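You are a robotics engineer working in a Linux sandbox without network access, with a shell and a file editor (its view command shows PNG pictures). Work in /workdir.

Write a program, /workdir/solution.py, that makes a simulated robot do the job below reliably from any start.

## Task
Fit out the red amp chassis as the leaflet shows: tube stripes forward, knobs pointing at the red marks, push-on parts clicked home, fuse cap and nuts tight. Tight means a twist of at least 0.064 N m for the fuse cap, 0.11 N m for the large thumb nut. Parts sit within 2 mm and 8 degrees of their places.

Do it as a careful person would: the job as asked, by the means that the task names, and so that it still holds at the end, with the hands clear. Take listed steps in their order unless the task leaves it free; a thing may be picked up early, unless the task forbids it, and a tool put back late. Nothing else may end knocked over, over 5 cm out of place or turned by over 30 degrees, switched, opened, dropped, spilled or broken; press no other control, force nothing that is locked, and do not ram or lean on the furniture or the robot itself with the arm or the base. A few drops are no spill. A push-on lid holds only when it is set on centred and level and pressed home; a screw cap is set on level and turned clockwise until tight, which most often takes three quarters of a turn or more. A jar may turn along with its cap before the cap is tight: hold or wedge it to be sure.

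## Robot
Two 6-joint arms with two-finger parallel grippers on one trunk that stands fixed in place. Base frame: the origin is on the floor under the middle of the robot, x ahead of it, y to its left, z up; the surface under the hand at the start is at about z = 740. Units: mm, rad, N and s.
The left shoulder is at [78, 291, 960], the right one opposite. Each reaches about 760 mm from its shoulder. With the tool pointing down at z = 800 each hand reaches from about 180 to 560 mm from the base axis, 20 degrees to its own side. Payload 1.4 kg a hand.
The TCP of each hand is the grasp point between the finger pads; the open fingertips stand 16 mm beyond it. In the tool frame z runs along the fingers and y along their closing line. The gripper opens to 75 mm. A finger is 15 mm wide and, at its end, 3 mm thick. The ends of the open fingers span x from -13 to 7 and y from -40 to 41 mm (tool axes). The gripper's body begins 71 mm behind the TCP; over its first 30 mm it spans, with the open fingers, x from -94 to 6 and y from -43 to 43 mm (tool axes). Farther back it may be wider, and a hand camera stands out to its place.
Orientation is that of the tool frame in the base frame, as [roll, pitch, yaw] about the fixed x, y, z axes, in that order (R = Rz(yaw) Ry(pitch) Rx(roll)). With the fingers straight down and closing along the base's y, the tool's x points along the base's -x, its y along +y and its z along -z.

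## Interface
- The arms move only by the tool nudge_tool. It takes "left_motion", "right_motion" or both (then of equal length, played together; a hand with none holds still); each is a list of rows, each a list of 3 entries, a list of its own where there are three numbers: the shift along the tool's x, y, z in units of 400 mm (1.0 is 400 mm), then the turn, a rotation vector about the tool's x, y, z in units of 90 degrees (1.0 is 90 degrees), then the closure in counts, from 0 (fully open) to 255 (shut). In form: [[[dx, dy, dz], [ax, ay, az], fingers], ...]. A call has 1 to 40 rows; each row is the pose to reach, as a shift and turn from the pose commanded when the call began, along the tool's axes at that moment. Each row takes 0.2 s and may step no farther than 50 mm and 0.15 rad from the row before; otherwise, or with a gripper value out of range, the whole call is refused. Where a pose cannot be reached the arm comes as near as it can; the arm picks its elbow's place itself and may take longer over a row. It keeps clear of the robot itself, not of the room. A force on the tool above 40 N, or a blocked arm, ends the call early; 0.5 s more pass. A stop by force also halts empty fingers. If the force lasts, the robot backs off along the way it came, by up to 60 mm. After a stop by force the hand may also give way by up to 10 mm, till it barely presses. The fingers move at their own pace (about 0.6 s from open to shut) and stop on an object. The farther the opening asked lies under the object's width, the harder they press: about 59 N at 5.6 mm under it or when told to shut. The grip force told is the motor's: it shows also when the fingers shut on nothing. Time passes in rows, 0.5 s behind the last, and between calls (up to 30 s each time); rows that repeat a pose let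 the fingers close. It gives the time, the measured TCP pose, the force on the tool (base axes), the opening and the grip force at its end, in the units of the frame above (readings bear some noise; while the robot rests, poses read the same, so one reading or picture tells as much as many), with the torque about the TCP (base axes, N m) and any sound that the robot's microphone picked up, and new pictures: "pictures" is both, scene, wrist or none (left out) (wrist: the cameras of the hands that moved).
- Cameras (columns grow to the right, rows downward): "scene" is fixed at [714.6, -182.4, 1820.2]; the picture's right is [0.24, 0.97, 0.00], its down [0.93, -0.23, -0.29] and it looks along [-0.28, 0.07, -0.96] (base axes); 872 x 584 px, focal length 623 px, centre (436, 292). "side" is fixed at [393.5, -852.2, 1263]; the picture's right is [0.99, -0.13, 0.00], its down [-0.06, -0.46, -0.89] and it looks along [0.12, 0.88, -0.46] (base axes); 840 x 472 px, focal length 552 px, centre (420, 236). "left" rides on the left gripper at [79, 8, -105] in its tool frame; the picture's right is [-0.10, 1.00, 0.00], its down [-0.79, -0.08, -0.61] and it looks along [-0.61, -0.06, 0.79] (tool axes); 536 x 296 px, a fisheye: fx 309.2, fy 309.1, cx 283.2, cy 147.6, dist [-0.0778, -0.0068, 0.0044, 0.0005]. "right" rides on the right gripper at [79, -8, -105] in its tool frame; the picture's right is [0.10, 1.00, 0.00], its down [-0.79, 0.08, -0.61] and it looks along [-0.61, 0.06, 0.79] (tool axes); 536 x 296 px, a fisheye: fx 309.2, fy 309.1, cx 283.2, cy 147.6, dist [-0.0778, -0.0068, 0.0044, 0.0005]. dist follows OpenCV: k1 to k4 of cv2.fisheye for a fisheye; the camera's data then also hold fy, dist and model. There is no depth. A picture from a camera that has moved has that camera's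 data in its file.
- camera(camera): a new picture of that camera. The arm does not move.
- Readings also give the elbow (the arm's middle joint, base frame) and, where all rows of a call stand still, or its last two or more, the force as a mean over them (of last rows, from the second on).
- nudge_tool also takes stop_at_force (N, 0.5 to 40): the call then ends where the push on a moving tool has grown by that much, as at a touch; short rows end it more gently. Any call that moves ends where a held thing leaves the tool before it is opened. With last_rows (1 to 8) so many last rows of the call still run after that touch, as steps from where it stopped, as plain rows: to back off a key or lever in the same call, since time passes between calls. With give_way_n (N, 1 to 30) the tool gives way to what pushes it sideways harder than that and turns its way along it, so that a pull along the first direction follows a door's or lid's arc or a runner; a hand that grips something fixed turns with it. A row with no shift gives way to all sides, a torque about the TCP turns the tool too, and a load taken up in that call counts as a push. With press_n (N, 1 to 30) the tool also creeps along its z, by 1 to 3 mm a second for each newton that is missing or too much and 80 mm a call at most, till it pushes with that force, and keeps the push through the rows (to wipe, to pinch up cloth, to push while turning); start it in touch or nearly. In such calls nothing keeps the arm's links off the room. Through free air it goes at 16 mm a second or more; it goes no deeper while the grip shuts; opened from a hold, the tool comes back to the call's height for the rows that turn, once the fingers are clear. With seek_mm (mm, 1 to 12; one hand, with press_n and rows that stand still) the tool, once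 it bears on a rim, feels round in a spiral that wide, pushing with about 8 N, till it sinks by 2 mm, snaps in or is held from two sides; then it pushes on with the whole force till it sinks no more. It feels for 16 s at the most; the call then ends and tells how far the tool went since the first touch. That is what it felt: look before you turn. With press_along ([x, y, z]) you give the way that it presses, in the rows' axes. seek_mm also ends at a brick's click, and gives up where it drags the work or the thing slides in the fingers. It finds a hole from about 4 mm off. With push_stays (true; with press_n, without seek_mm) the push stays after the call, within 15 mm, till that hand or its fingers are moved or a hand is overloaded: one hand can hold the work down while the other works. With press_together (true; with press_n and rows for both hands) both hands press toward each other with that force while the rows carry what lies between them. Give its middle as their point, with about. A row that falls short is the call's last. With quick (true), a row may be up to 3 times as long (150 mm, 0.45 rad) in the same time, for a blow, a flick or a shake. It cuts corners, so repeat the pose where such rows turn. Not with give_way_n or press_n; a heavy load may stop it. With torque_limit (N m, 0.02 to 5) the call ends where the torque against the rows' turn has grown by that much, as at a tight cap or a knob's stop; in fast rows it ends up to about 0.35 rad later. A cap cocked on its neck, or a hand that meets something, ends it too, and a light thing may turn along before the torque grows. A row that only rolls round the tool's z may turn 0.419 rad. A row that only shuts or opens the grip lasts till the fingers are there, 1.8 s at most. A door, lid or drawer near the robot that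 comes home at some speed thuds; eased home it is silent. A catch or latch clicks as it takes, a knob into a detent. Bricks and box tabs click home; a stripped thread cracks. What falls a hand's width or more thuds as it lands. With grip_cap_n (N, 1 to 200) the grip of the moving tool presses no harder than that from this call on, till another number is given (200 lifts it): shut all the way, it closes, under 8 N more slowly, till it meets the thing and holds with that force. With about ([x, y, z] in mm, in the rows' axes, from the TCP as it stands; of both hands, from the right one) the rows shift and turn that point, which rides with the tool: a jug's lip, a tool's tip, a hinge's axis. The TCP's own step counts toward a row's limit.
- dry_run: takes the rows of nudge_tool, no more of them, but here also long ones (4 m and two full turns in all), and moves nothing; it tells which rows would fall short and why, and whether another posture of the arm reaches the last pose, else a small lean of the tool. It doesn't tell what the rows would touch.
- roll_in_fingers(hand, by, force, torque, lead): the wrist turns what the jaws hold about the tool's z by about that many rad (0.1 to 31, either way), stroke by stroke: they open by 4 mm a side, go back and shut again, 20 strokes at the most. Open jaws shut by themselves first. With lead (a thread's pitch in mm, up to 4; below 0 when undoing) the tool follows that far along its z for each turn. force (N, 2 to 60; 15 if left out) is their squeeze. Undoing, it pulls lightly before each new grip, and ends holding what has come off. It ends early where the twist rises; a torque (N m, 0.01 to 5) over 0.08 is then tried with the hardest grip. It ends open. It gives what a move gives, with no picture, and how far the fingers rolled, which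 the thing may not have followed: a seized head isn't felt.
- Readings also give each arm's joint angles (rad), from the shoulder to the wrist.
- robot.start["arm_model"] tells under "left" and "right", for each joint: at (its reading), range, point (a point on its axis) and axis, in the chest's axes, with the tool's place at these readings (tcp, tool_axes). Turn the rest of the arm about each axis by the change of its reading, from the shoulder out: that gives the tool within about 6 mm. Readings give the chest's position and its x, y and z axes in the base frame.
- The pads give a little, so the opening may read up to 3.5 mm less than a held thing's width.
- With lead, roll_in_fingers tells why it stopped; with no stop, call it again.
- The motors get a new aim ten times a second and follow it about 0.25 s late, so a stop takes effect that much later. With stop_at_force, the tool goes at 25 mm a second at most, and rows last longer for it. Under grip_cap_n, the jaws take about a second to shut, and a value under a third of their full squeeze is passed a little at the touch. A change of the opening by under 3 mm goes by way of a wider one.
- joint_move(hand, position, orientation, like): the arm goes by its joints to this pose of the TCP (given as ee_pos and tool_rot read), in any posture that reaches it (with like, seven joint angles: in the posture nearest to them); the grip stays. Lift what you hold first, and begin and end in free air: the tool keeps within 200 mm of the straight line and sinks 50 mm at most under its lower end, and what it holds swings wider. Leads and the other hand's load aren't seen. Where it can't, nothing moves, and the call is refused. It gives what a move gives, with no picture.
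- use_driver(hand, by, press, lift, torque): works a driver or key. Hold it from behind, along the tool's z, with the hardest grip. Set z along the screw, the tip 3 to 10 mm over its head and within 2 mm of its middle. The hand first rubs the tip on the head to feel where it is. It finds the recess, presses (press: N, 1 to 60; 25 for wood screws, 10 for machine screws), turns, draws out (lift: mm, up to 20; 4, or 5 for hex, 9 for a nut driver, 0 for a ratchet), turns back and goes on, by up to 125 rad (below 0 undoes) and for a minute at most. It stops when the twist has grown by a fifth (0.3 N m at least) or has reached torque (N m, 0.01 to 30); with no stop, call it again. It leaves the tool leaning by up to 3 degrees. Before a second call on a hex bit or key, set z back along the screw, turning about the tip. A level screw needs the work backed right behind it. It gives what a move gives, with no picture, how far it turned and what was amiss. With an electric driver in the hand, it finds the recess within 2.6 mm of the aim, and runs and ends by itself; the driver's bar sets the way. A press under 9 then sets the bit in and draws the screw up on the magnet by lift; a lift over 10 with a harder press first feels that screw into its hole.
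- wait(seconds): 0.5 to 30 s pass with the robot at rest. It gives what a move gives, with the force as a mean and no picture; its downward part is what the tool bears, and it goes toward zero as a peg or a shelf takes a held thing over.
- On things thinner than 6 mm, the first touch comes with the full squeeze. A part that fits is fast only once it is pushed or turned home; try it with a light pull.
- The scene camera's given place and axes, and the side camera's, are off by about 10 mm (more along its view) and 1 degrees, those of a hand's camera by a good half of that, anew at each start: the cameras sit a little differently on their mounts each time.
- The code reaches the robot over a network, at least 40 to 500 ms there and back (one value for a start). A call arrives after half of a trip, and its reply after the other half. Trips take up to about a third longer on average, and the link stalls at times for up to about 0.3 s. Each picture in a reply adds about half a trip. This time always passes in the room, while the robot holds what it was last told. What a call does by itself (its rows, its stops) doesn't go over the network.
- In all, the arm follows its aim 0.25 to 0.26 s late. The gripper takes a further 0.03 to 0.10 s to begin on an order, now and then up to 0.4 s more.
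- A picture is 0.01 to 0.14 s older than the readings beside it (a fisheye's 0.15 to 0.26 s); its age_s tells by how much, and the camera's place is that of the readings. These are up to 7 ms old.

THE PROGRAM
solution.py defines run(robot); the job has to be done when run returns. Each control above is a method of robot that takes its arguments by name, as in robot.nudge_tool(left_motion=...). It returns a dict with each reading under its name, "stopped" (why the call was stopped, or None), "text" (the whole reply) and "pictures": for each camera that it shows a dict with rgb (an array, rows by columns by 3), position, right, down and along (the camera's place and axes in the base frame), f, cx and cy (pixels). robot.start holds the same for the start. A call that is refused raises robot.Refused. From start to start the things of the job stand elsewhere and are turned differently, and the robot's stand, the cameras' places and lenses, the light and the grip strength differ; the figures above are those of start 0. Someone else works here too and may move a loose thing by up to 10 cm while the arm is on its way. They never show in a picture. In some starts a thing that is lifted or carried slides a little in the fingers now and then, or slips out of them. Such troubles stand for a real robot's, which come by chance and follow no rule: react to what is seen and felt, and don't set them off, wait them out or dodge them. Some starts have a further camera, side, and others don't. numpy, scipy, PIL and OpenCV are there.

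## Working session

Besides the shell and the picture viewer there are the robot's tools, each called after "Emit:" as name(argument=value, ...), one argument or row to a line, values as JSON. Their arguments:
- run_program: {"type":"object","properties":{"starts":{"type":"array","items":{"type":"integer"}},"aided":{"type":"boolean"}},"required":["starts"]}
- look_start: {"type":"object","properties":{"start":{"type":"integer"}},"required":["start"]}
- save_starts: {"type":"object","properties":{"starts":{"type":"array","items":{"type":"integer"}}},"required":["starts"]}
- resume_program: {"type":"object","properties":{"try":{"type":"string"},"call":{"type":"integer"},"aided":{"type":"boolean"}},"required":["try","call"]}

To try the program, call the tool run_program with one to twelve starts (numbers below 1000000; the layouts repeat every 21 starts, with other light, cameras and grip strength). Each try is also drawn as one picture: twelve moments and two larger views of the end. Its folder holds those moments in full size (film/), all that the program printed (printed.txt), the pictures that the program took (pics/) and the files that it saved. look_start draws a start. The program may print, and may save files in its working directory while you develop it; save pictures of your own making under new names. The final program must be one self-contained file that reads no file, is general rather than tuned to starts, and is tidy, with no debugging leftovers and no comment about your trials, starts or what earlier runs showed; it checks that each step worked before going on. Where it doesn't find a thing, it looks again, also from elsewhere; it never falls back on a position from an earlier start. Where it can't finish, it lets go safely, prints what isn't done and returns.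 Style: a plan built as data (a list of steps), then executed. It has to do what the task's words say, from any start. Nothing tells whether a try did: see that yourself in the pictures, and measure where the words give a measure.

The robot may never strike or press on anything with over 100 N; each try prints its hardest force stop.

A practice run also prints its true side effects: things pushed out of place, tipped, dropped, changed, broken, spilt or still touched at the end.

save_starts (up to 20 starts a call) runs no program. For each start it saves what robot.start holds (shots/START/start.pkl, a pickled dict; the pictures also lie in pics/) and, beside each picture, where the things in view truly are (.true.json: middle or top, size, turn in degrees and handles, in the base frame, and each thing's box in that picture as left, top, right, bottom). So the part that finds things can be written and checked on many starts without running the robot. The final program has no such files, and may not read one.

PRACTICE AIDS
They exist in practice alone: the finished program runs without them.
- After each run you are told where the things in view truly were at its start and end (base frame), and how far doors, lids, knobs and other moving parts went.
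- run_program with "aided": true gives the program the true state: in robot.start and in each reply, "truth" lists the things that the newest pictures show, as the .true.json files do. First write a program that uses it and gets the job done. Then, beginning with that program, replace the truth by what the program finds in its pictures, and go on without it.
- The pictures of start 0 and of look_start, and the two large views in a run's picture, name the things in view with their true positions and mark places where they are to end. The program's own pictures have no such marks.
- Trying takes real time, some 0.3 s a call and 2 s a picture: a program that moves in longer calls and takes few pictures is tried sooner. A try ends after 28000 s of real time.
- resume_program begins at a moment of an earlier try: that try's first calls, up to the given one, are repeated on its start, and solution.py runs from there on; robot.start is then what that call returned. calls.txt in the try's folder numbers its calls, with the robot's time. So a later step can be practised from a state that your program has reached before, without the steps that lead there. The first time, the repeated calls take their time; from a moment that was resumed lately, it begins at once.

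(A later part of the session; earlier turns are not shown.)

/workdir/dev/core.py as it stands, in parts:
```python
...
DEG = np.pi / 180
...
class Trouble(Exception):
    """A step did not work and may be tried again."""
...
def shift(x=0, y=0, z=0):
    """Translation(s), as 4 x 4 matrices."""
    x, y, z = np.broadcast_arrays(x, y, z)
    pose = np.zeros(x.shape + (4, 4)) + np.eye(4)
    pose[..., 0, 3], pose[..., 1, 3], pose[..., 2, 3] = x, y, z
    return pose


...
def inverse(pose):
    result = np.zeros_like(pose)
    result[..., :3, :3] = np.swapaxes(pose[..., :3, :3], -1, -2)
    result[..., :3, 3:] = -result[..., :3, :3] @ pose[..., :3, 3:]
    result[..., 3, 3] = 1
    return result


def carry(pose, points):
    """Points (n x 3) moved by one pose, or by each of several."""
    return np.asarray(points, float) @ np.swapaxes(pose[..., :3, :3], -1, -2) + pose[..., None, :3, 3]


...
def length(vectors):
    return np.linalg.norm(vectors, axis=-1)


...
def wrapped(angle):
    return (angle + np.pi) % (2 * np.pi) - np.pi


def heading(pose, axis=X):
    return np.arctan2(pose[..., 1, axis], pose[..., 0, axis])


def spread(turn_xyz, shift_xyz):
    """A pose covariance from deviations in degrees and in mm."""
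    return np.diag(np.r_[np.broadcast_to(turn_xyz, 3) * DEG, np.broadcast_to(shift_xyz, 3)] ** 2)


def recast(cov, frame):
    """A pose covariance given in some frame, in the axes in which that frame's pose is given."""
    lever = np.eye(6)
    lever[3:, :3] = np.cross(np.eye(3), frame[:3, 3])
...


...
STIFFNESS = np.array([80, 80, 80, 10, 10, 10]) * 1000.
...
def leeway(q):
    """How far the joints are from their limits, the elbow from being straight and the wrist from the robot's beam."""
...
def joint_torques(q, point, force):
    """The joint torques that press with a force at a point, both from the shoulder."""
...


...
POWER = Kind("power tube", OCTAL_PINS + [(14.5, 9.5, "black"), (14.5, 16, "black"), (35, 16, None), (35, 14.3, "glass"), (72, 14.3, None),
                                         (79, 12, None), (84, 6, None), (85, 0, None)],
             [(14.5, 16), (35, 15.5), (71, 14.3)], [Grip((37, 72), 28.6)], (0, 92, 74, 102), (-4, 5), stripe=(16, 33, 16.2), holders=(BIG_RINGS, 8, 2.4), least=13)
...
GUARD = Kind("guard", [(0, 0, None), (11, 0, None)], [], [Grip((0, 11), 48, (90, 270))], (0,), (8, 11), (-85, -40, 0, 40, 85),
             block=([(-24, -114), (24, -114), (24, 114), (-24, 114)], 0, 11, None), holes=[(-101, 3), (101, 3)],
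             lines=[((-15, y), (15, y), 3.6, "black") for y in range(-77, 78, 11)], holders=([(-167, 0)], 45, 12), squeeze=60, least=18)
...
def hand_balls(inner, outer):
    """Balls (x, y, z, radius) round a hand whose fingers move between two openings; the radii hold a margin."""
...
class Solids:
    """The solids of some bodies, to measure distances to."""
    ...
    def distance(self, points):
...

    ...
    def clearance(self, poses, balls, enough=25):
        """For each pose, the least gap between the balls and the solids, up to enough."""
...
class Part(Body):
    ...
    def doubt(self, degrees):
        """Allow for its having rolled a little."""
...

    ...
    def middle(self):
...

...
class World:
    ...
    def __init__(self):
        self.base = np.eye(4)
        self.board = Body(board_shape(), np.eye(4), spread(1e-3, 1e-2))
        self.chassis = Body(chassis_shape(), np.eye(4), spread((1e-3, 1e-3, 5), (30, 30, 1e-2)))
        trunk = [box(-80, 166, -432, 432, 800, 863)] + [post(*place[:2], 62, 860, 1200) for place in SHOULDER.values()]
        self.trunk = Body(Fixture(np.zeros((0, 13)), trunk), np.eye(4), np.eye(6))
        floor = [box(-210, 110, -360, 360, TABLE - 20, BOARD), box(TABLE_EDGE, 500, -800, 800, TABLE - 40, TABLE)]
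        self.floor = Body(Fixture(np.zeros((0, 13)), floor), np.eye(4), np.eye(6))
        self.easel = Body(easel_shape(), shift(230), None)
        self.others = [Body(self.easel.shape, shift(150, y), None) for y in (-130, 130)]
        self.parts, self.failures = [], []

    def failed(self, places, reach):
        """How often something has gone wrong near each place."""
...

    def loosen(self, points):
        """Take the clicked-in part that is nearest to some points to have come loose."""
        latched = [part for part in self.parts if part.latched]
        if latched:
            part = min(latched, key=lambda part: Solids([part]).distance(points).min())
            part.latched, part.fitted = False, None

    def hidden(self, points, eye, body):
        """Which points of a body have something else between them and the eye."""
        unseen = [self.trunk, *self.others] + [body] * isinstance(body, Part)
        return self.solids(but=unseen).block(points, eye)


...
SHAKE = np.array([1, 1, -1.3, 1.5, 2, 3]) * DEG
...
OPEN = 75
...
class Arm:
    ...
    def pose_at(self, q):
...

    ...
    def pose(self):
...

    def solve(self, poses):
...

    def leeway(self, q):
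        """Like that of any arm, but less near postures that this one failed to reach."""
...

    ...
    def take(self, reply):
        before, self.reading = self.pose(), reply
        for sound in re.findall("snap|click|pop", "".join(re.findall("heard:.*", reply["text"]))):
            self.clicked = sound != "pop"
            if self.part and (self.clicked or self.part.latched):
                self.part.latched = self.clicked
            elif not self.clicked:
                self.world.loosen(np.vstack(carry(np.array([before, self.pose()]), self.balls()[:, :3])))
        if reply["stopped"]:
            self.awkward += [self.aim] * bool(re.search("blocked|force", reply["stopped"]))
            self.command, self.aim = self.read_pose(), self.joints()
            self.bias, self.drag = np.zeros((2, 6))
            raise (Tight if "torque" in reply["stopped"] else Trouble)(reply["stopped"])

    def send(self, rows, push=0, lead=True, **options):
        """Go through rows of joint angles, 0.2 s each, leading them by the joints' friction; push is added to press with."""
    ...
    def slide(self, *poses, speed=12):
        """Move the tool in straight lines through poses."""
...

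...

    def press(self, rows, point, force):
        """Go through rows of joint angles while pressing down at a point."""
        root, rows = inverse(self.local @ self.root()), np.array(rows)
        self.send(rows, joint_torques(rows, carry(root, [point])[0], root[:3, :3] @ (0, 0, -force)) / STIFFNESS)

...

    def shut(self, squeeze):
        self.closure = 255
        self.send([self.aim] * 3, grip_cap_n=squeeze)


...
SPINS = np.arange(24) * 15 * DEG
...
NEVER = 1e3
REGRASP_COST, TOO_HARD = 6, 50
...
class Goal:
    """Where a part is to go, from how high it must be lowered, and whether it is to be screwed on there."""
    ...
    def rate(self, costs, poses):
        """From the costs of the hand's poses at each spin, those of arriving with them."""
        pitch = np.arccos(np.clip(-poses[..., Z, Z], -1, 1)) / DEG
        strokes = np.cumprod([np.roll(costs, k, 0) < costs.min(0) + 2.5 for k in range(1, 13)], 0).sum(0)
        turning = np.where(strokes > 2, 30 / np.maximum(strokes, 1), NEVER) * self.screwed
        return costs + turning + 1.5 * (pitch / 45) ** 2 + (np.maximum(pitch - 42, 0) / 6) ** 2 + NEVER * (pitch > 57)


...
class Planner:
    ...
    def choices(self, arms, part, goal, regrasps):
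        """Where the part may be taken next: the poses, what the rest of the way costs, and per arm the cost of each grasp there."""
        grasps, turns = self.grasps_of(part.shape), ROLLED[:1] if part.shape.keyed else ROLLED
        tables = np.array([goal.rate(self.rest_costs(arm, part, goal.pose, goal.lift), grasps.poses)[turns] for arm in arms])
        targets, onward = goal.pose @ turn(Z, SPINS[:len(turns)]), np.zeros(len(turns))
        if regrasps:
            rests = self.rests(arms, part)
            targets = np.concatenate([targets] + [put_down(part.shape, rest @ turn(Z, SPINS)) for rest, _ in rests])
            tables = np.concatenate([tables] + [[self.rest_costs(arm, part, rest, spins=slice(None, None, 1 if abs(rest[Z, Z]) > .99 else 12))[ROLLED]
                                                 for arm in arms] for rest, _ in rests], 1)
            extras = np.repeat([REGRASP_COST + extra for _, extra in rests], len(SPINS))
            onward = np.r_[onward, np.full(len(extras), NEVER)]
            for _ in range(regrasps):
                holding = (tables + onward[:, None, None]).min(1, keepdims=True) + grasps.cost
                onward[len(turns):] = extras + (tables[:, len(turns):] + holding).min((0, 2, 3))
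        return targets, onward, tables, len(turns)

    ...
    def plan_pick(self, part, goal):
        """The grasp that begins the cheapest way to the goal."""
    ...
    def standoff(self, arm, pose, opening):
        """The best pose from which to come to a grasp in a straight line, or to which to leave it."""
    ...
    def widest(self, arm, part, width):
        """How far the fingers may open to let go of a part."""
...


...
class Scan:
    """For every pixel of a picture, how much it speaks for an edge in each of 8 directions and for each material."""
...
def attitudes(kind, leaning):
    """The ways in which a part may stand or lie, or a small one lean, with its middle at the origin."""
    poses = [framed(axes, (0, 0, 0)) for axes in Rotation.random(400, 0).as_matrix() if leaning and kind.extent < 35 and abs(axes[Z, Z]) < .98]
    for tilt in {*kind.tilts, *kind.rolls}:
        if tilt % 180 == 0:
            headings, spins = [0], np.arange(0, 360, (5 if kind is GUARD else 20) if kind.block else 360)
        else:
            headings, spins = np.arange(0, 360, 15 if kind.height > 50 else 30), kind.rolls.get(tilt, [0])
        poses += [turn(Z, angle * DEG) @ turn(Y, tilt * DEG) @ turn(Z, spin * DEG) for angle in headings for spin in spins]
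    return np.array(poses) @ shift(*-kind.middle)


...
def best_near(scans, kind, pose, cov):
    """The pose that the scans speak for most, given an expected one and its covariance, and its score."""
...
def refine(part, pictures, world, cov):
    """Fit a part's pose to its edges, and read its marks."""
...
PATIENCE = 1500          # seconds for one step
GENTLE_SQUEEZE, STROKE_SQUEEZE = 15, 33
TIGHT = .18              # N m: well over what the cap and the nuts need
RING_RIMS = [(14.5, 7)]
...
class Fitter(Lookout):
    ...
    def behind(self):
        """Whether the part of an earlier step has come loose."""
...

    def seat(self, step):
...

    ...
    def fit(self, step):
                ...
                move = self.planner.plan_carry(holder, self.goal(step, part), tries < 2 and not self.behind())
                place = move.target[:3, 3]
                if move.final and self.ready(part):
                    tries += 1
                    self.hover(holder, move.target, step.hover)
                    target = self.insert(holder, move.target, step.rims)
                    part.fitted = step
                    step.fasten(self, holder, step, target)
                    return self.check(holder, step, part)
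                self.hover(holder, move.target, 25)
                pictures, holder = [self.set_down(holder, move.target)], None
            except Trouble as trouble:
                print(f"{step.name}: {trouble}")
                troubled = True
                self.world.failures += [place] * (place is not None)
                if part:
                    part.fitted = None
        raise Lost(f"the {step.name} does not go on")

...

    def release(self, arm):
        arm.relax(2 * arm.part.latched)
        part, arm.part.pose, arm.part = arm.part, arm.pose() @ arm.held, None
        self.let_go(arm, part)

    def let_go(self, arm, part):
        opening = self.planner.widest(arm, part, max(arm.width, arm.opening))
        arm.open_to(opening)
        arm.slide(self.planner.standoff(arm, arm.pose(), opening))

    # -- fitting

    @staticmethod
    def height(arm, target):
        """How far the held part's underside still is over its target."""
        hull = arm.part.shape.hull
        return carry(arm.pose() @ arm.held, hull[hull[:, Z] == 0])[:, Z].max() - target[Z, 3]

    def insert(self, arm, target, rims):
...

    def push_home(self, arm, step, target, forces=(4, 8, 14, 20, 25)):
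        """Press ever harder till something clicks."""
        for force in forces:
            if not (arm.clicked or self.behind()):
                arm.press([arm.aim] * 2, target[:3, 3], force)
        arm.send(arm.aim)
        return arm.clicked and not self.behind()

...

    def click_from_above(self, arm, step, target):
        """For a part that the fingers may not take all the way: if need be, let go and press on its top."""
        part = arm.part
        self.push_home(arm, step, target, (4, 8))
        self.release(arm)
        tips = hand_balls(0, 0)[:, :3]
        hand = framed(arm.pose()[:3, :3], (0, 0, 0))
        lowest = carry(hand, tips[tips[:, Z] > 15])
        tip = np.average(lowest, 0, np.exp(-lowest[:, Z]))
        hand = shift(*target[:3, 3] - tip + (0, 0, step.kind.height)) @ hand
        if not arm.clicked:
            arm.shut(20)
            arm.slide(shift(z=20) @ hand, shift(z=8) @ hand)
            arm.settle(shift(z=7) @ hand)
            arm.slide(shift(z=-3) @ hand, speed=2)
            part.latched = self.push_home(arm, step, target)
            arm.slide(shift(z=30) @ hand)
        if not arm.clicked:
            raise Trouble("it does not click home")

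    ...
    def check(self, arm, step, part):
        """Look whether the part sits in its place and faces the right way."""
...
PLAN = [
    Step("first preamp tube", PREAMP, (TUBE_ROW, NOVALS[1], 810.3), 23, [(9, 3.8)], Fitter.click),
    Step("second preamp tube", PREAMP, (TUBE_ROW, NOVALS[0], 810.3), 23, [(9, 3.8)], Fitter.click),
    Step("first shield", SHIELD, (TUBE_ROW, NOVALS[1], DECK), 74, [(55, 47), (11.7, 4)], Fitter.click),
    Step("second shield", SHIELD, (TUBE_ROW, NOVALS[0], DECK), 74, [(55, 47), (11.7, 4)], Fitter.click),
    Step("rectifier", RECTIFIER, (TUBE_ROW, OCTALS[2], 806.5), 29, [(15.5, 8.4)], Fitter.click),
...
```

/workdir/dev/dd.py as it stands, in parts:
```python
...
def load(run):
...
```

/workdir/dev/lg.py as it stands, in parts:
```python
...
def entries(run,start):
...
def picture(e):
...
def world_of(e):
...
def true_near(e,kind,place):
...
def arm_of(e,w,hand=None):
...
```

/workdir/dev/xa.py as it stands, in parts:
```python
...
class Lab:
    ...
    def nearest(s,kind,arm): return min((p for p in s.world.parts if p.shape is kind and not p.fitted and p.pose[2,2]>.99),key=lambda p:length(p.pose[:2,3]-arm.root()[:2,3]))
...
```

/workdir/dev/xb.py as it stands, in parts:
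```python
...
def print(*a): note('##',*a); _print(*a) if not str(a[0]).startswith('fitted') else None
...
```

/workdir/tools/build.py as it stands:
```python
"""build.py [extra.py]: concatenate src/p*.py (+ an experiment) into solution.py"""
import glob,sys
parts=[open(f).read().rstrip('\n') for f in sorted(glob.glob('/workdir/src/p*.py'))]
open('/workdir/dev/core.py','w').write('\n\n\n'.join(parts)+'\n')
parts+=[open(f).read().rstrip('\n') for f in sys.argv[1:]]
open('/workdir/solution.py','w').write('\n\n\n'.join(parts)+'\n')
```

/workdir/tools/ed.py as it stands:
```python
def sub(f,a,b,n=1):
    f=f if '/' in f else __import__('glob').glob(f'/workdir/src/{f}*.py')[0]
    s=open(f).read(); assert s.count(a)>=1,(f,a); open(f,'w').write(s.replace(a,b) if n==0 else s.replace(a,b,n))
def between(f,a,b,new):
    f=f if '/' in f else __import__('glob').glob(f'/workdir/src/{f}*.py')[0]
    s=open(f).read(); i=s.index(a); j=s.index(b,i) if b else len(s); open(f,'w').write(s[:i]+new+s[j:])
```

```bash
cd /workdir && awk '/==== step 7/,/==== step 8/' runs/027_start303/trace.txt | grep -v "near " | cut -c1-170 | sed -n '5,32p'; cd dev && cat > t21.py <<'EOF'
from lg import *
for s,n,op in (303,626,39.5),(311,532,42.8),(303,155,34.4),(306,444,39.7),(312,426,51),(314,850,36.3):
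    es=[e for e in entries(27,s) if e['n']<n and 'held' in e]; e=es[-1]; w=world_of(e); part=w.parts[e['holding']]
    step=min((st for st in PLAN if st.kind is part.shape),key=lambda st:length(np.array(st.place[:2])-part.middle[:2]))
    hand=e['M']@inverse(e['mount']); hand=shift(*(w.chassis.pose@shift(*step.place)-hand@e['held'])[:3,3])@hand
    print(s,n,step.name,'z axis',hand[:3,Z].round(2)*10,'y axis',hand[:3,Y].round(2)*10)
    B=hand_balls(op,op)
    for b in [w.chassis,*w.parts]:
        g=Solids([b]).distance(carry(hand,B[:,:3]))-B[:,3]
        if g.min()<14: print('    ',getattr(b.shape,'name','chassis'),b.pose[:3,3],'%.1f'%g.min(),B[g.argmin()])
e=[e for e in entries(27,304) if e['n']<452][-1]; w=world_of(e); a=arm_of(e,w); P=Planner(w,[a])
part=min((p for p in w.parts if p.shape is POWER),key=lambda p:length(p.middle[:2]-(122,-271))); part.odds[:]=0
m=P.plan_pick(part,Goal(shift(-25,-310,751.4))); h=part.pose@m.grasp; so=P.standoff(a,h,m.width+m.room)
print(h[:3,3],a.solve(h)/DEG,so[:3,3],a.solve(so)/DEG,a.leeway(a.solve(so)))
for d in .6,-.5,.4:
    q=a.solve(so)+d*SHAKE; print(d,(a.pose_at(q)-so)[:3,3],[(getattr(b.shape,'name','?'),Solids([b]).clearance(a.pose_at(q)[None],hand_balls(41,41),30).round(1)) for b in (part,w.easel,w.chassis)])
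EOF
python3 t21.py
```

```text
 596 1215s inspected knob[-168.1  199.2  759. ] t0 y175 -> knob[-168.9  197.9  759. ] t0 y176 | true-est [-2.1  1.1  0. ] t0 y174 score 64
 596 1215s plan pick left cost 8.5 final True width 30 tool pitch 20 to [-68.1 -10.1 807. ] t0 grasp at [ 0.   4.  21.5] pick pitch 20
 599 1221s    settled pick 0.3deg [ 0.4  0.1 -1. ]
 600 1221s   pic 143 left fit/pick moved 0.1deg 0.9mm hand [ 0.5 -0.5 -0.6] chassis [ 0.1 -0. ] 0.0
 600 1221s     refined fit knob[-169.   200.2  758.6] t0 y175 | true-est [-2.  -1.2  0.4] t0 y174
 601 1224s    slid pick [ 0.2  1.1 -1.2]
 602 1226s    settled pick 0.1deg [ 0.3  0.3 -0.5]
 603 1228s    shut 45 N open 29.5
 604 1229s plan carry left cost 7.4 final True width 30 tool pitch 20 to [-68.2 -10.1 807. ] t0
 607 1244s    settled hover 0.4deg [ 1.2  1.3 -1.9]
 608 1244s   pic 144 left fit/hover moved 0.2deg 0.7mm hand [-0.5 -0.6  0.2] chassis [ 0.2 -0.1] 0.0
 608 1244s    held knob[-69.2 -11.3 844.8] t0 y-0 | true-est [-0.8  1.3  1.2] t0 y0 open 29.5
 609 1246s    slid insert [ 1.   0.6 -1.1]
 612 1253s    settled insert 0.3deg [-0.5  0.7 -3.5]
 613 1253s   pic 145 left fit/insert moved 0.2deg 0.9mm hand [ 0.3 -0.4  0.5] chassis [ 0.3 -0.1] 0.0
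 615 1259s    settled insert 0.2deg [0.1 0.3 0.7]
 616 1259s   pic 146 left fit/insert moved 0.1deg 0.4mm hand [ 0.1  0.6 -0.2] chassis [ 0.3 -0.1] 0.0
 617 1260s    slid probe [0.6 0.7 0.4]
 618 1262s    height dip 8.80 xy [-0.4 -1.1] aim [0.  0.  2.5]
 619 1265s    height dip 8.72 xy [-1.4 -0. ] aim [-0.8  0.7  1.8]
 620 1267s    height dip 8.65 xy [-1.  -1.7] aim [ 0.1 -1.5  1.8]
 621 1270s    height dip 2.17 xy [ 3.1 -0.8] aim [1.1 1.4 1.7]
 622 1271s    slid click [-2.   1.8 -1.8]
 623 1272s    !! click/push_home/press ['heard: snap']  
 623 1272s    press 4 origin [-65.  -10.8 805.5] z 827.6 lag 0.1 T -0.030 open 29.5 grip 42 rows 2
 626 1275s    !! release/let_go/open_to ['heard: pop']  
 627 1277s    slid let_go [-0.4  0.3  0.7]
 628 1277s   pic 147 left fit/check moved 0.2deg 1.1mm hand [-0.4 -0.8  0.2] chassis [ 0.3 -0.1] 0.0
303 626 first knob z axis [-0.  -3.4 -9.4] y axis [10.  0. -0.]
     chassis [ 0.3 -0.1  0. ] 5.5 [ 6.  22.6 16.   0.6]
     power tube [-10.    8.  806.5] 0.7 [  6.   41.9 -46.1   2.7]
     power tube [ -9.8 -46.2 806.5] 3.0 [-56.5  38.4 -37.5   2.4]
     knob [-68.3  -9.2 822.5] 2.9 [-5.  19.8  0.   1.1]
311 532 second knob z axis [ 1.7 -6.2 -7.7] y axis [ 9.7  2.6 -0. ]
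     chassis [0.3 0.  0. ] 6.3 [-75.   43.9 -47.    2.7]
     shield [ -9.8  90.1 806. ] 11.7 [  6.   43.6 -46.1   2.7]
     knob [-67.9  48.9 825. ] 3.0 [-5.  21.4  0.   1.1]
303 155 second preamp tube z axis [ 3.3  0.9 -9.4] y axis [-2.6  9.7  0. ]
     chassis [0.2 0.1 0. ] 10.1 [  6.  -17.2  16.    0.6]
     preamp tube [-10.   90.  810.3] 5.8 [  6.  -29.1 -21.3   1.8]
     preamp tube [ -8.9 139.3 823.6] 4.8 [-5.  17.2  0.   1.1]
306 444 first power tube z axis [ 6.4 -0.  -7.7] y axis [-0. 10. -0.]
     chassis [ 0.  -0.1  0. ] 2.1 [-38.   34.5 -28.    2.1]
     power tube [-10.8   7.6 823.8] 3.0 [  6.  -19.9  16.    0.6]
312 426 second power tube z axis [ 1.7 -3.  -9.4] y axis [8.7 5.  0. ]
     rectifier [ -10.  -103.2  806.5] 10.0 [-47.2 -25.5 -32.8   2.2]
     power tube [-10.    7.8 806.5] 13.2 [  6.   25.5 -21.3   1.8]
     power tube [ -9.6 -46.  826.8] 8.4 [ 1.7 25.5 16.   0.6]
314 850 pilot jewel z axis [ 4.3 -2.5 -8.7] y axis [-5.  -8.6  0. ]
     chassis [ 0.1 -0.   0. ] 8.8 [ -7.  -21.   16.    0.6]
     jewel [-67.7 -76.4 817.6] 8.2 [ 6.  18.1  3.6  1. ]
[ 124.2 -276.4  798.1] [  11.6   73.6   36.7   66.1   19.3 -102.6] [ 120.7 -268.5  847.3] [  12.5   72.2   28.3   76.3   19.4 -101.7] 0.017436394740875032
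0.6 [-2.9  1.9 -0.1] [('power tube', array([8.8], dtype=float32)), ('?', array([30.], dtype=float32)), ('?', array([7.5], dtype=float32))]
-0.5 [ 2.4 -1.5  0.1] [('power tube', array([8.3], dtype=float32)), ('?', array([30.], dtype=float32)), ('?', array([13.6], dtype=float32))]
0.4 [-1.9  1.2 -0.1] [('power tube', array([9.1], dtype=float32)), ('?', array([30.], dtype=float32)), ('?', array([8.8], dtype=float32))]
```

```bash
cd /workdir && cat > /tmp/e2.py <<'EOF'
from ed import *
sub('p4','''        self.parts, self.failures = [], []
''','''        self.parts, self.failures = [], []
        self.clicks, self.shaken = 0, []     # clicks less pops heard; the clicked-in parts by their nearness to the last pop
''')
between('p4','    def loosen(self, points):','    def hidden(','''    def loosen(self, points=None):
        """Take the clicked-in part that is nearest to some points to have come loose; without points, the next nearest."""
        if points is not None:
            self.shaken = sorted((part for part in self.parts if part.latched), key=lambda part: Solids([part]).distance(points).min())
        if self.shaken:
            part = self.shaken.pop(0)
            part.latched, part.fitted = False, None

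''')
sub('p5','''            self.clicked = sound != "pop"
''','''            self.clicked = sound != "pop"
            self.world.clicks += 1 if self.clicked else -1
''')
between('p5','    def press(self, rows, point, force):','    def shut(','''    def press(self, rows, point, force, **options):
        """Go through rows of joint angles while pressing down at a point."""
        root, rows = inverse(self.local @ self.root()), np.array(rows)
        self.send(rows, joint_torques(rows, carry(root, [point])[0], root[:3, :3] @ (0, 0, -force)) / STIFFNESS, **options)

    def relax(self, force=0):
        """Stop pushing on whatever the hand touches, but for a force straight down."""
        self.press([self.solve(self.pose())], self.pose()[:3, 3], force, lead=False)

    def open_to(self, opening, force=0):
        self.closure = int(np.clip(255 * (1 - opening / OPEN), 0, 255))
        self.press([self.aim], self.pose()[:3, 3], force, grip_cap_n=200)

''')
between('p9','    def release(self, arm):','    # -- fitting','''    def release(self, arm):
        """Let go of the held part; of a clicked-in one, which a light pull would loosen, while pressing on it."""
        force = HOLD_DOWN * arm.part.latched
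        arm.relax(force)
        part, arm.part.pose, arm.part = arm.part, arm.pose() @ arm.held, None
        self.let_go(arm, part, force)

    def let_go(self, arm, part, force=0):
        opening = self.planner.widest(arm, part, max(arm.width, arm.opening))
        clear = self.planner.standoff(arm, arm.pose(), opening)
        arm.open_to(opening, force)
        arm.slide(clear)

''')
sub('p9','''GENTLE_SQUEEZE, STROKE_SQUEEZE = 15, 33
''','''GENTLE_SQUEEZE, STROKE_SQUEEZE, HOLD_DOWN = 15, 33, 4     # N
''')
between('p9','    def push_home(','    def click_from_above(','''    def push_home(self, arm, target, forces=(4, 8, 14, 20, 25)):
        """Press ever harder till something clicks."""
        for force in forces:
            if not (arm.clicked or self.behind()):
                arm.press([arm.aim] * 2, target[:3, 3], force)
        return arm.clicked and not self.behind()

    def click(self, arm, step, target):
        arm.slide(shift(z=-2) @ target @ inverse(arm.held), speed=3)
        if not self.push_home(arm, target):
            arm.part.doubt(25)
            raise Trouble("it does not click home")
        self.release(arm)
        if not arm.clicked:
            raise Trouble("something has popped loose")

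''')
sub('p9','self.push_home(arm, step, target, (4, 8))','self.push_home(arm, target, (4, 8))')
sub('p9','part.latched = self.push_home(arm, step, target)','part.latched, part.fitted = self.push_home(arm, target), step')
sub('p9','''                    return self.check(holder, step, part)
''','''                    self.check(holder, step, part)
                    if self.world.clicks < sum(other.latched for other in self.world.parts):
                        self.world.loosen()
                    return
''')
sub('p7','''            headings, spins = [0], np.arange(0, 360, (5 if kind is GUARD else 20) if kind.block else 360)
''','''            headings, spins = [0], np.arange(-90, 90, 5) if kind is GUARD else np.arange(0, 360, 20 if kind.block else 360)
''')
sub('p6','''            extras = np.repeat([REGRASP_COST + extra for _, extra in rests], len(SPINS))
''','''            extras = np.add.outer([REGRASP_COST + extra for _, extra in rests], NEVER * (SPINS > 0) * (part.shape is GUARD)).ravel()
''')
sub('p6','''        return costs + turning + 1.5 * (pitch / 45) ** 2 + (np.maximum(pitch - 42, 0) / 6) ** 2 + NEVER * (pitch > 57)
''','''        slanting = 1.5 * (pitch / 45) ** 2 + (np.maximum(pitch - 42, 0) / 6) ** 2 + NEVER * (pitch > 57)
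        return costs + np.maximum(costs - 3, 0) + turning + slanting
''')
EOF
PYTHONPATH=tools python3 /tmp/e2.py && python3 tools/build.py && cd dev && cat > b8.py <<'EOF'
from lg import *
import itertools,collections
def cases():
    out=[]
    for s in range(303,315):
        for k,g in itertools.groupby(entries(27,s),lambda e:'check' in e['tag']):
            if k:
                g=list(g); w=world_of(g[0]); tcp=(g[0]['M']@inverse(g[0]['mount']))[:3,3]
                done=[min((st for st in PLAN if st.kind is p.shape),key=lambda st:length(np.array(st.place[:2])-p.middle[:2])) for p in w.parts if p.fitted]
                if not done: continue
                st=max(done,key=PLAN.index)
                if st.kind.stripe: out.append((s,PLAN.index(st),g))
    return out
import os
if not os.path.exists('/tmp/b8.pkl'): pickle.dump(cases(),open('/tmp/b8.pkl','wb'))
C=pickle.load(open('/tmp/b8.pkl','rb'))
def run1(k,g,sz,sxy=1):
    st=PLAN[k]; kind=st.kind; w=world_of(g[0]); seat=w.chassis.pose@shift(*st.place)
    part=min(w.parts,key=lambda p:length(p.middle[:2]-seat[:2,3])); P=[picture(e) for e in g[:2]]
    part.pose,part.odds=seat,np.zeros(len(part.odds)); part.odds[np.r_[-4:5]%len(part.odds)]=1.5
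    cov=recast(spread((.4,.2,.4),(sxy,sxy,sz)),shift(*kind.middle))
    scans=[Scan(p,w,[o for o in w.parts if o is not part],part.middle) for p in P]
    part.pose,_=best_near(scans,kind,part.pose,cov); refine(part,P,w,cov)
    h=heading(inverse(seat)@part.pose)/DEG; a=wrapped(np.arange(120)*3*DEG)/DEG; near=abs(a)<13
    res=[h]
    for T in 1,3,6:
        c=np.exp((part.odds-part.odds.max())/T)*near; res.append(h+(c@a)/c.sum())
    return res
for sz,sxy in eval(sys.argv[1]):
    R=collections.defaultdict(list)
    for s,k,g in C:
        st=PLAN[k]; t=[true_near(e,st.kind,np.array(st.place)+st.kind.middle) for e in g]; t=[x for x,e in zip(t,g) if x and length((np.array(x['centre'])-e['c'])[:2]-st.place[:2])<6]
        if t: R[st.kind.name].append(np.array(run1(k,g,sz,sxy))-(t[0]['yaw']+90))
    for n,v in R.items(): v=np.array(v); print(sz,sxy,n,len(v),'mean',v.mean(0),'rms',np.sqrt((v**2).mean(0)),'max',abs(v).max(0))
EOF
time python3 b8.py "[(2.5,1),(.3,1),(.3,.5)]"
```

```text
Traceback (most recent call last):
  File "/workdir/dev/b8.py", line 15, in <module>
    if not os.path.exists('/tmp/b8.pkl'): pickle.dump(cases(),open('/tmp/b8.pkl','wb'))
                                                      ~~~~~^^
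  File "/workdir/dev/b8.py", line 8, in cases
    g=list(g); w=world_of(g[0]); tcp=(g[0]['M']@inverse(g[0]['mount']))[:3,3]
                 ~~~~~~~~^^^^^^
  File "/workdir/dev/lg.py", line 17, in world_of
    w=World(); w.chassis.pose=e['chassis']; w.easel.pose=e['easel']; w.others=[w.easel]; w.base=w.trunk.pose=e['base']
                              ~^^^^^^^^^^^
KeyError: 'chassis'

real	0m0.646s
user	0m0.644s
sys	0m0.079s
```

```bash
cd /workdir && ls && ls src dev tools && wc -l src/*
```

```text
dev
pics
runs
shots
solution.py
src
start0
tools
v
dev:
__pycache__
an1.py
an10.py
an11.py
an12.py
an13.py
an14.py
an15.py
an2.py
an20.py
an21.py
an22.py
an3.py
an8.py
an8b.py
b1.py
b2.py
b3.py
b4.py
b5.py
b6.py
b7.py
b8.py
ba1.py
ba2.py
ba3.py
bench
cache
core.py
dd.py
de.py
dv.py
e0.py
easels.pkl
fin.py
g0.py
k0.py
lg.py
m0.py
m1.py
mkbench.py
mock.py
o1.py
o10.py
o11.py
o12.py
o13.py
o2.py
o3.py
o4.py
o5.py
o6.py
o7.py
o8.py
o9.py
ov.py
rp.py
s1.py
src_015
src_016
src_017
src_020
src_024
src_026
src_027
t1.py
t10.py
t11.py
t12.py
t13.py
t14.py
t15.py
t16.py
t17.py
t18.py
t19.py
t2.py
t20.py
t21.py
t3.py
t4.py
t5.py
t6.py
t7.py
t8.py
t9.py
u1.py
u2.py
u3.py
x0.py
x10.py
x11.py
x12.py
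x13.py
x14.py
x15.py
x16.py
x17.py
x9.py
xa.py
xb.py

src:
p1_geometry.py
p2_pictures.py
p3_shapes.py
p4_world.py
p5_arm.py
p6_planning.py
p7_finding.py
p8_looking.py
p9_fitting.py

tools:
__pycache__
build.py
crop.py
ed.py
ins.py
last.sh
lay.py
mont.py
pics.py
sheet.py
strokes.py
tr.sh
truth.py
   203 src/p1_geometry.py
   233 src/p2_pictures.py
   289 src/p3_shapes.py
   245 src/p4_world.py
   269 src/p5_arm.py
   309 src/p6_planning.py
   341 src/p7_finding.py
   313 src/p8_looking.py
   413 src/p9_fitting.py
  2615 total
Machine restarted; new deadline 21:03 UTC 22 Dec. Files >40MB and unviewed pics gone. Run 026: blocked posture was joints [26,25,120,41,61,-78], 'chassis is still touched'
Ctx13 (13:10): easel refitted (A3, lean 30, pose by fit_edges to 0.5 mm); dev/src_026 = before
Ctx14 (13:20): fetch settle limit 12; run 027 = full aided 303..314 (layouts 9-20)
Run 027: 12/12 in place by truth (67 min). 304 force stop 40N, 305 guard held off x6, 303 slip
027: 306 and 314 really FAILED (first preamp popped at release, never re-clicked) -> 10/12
```

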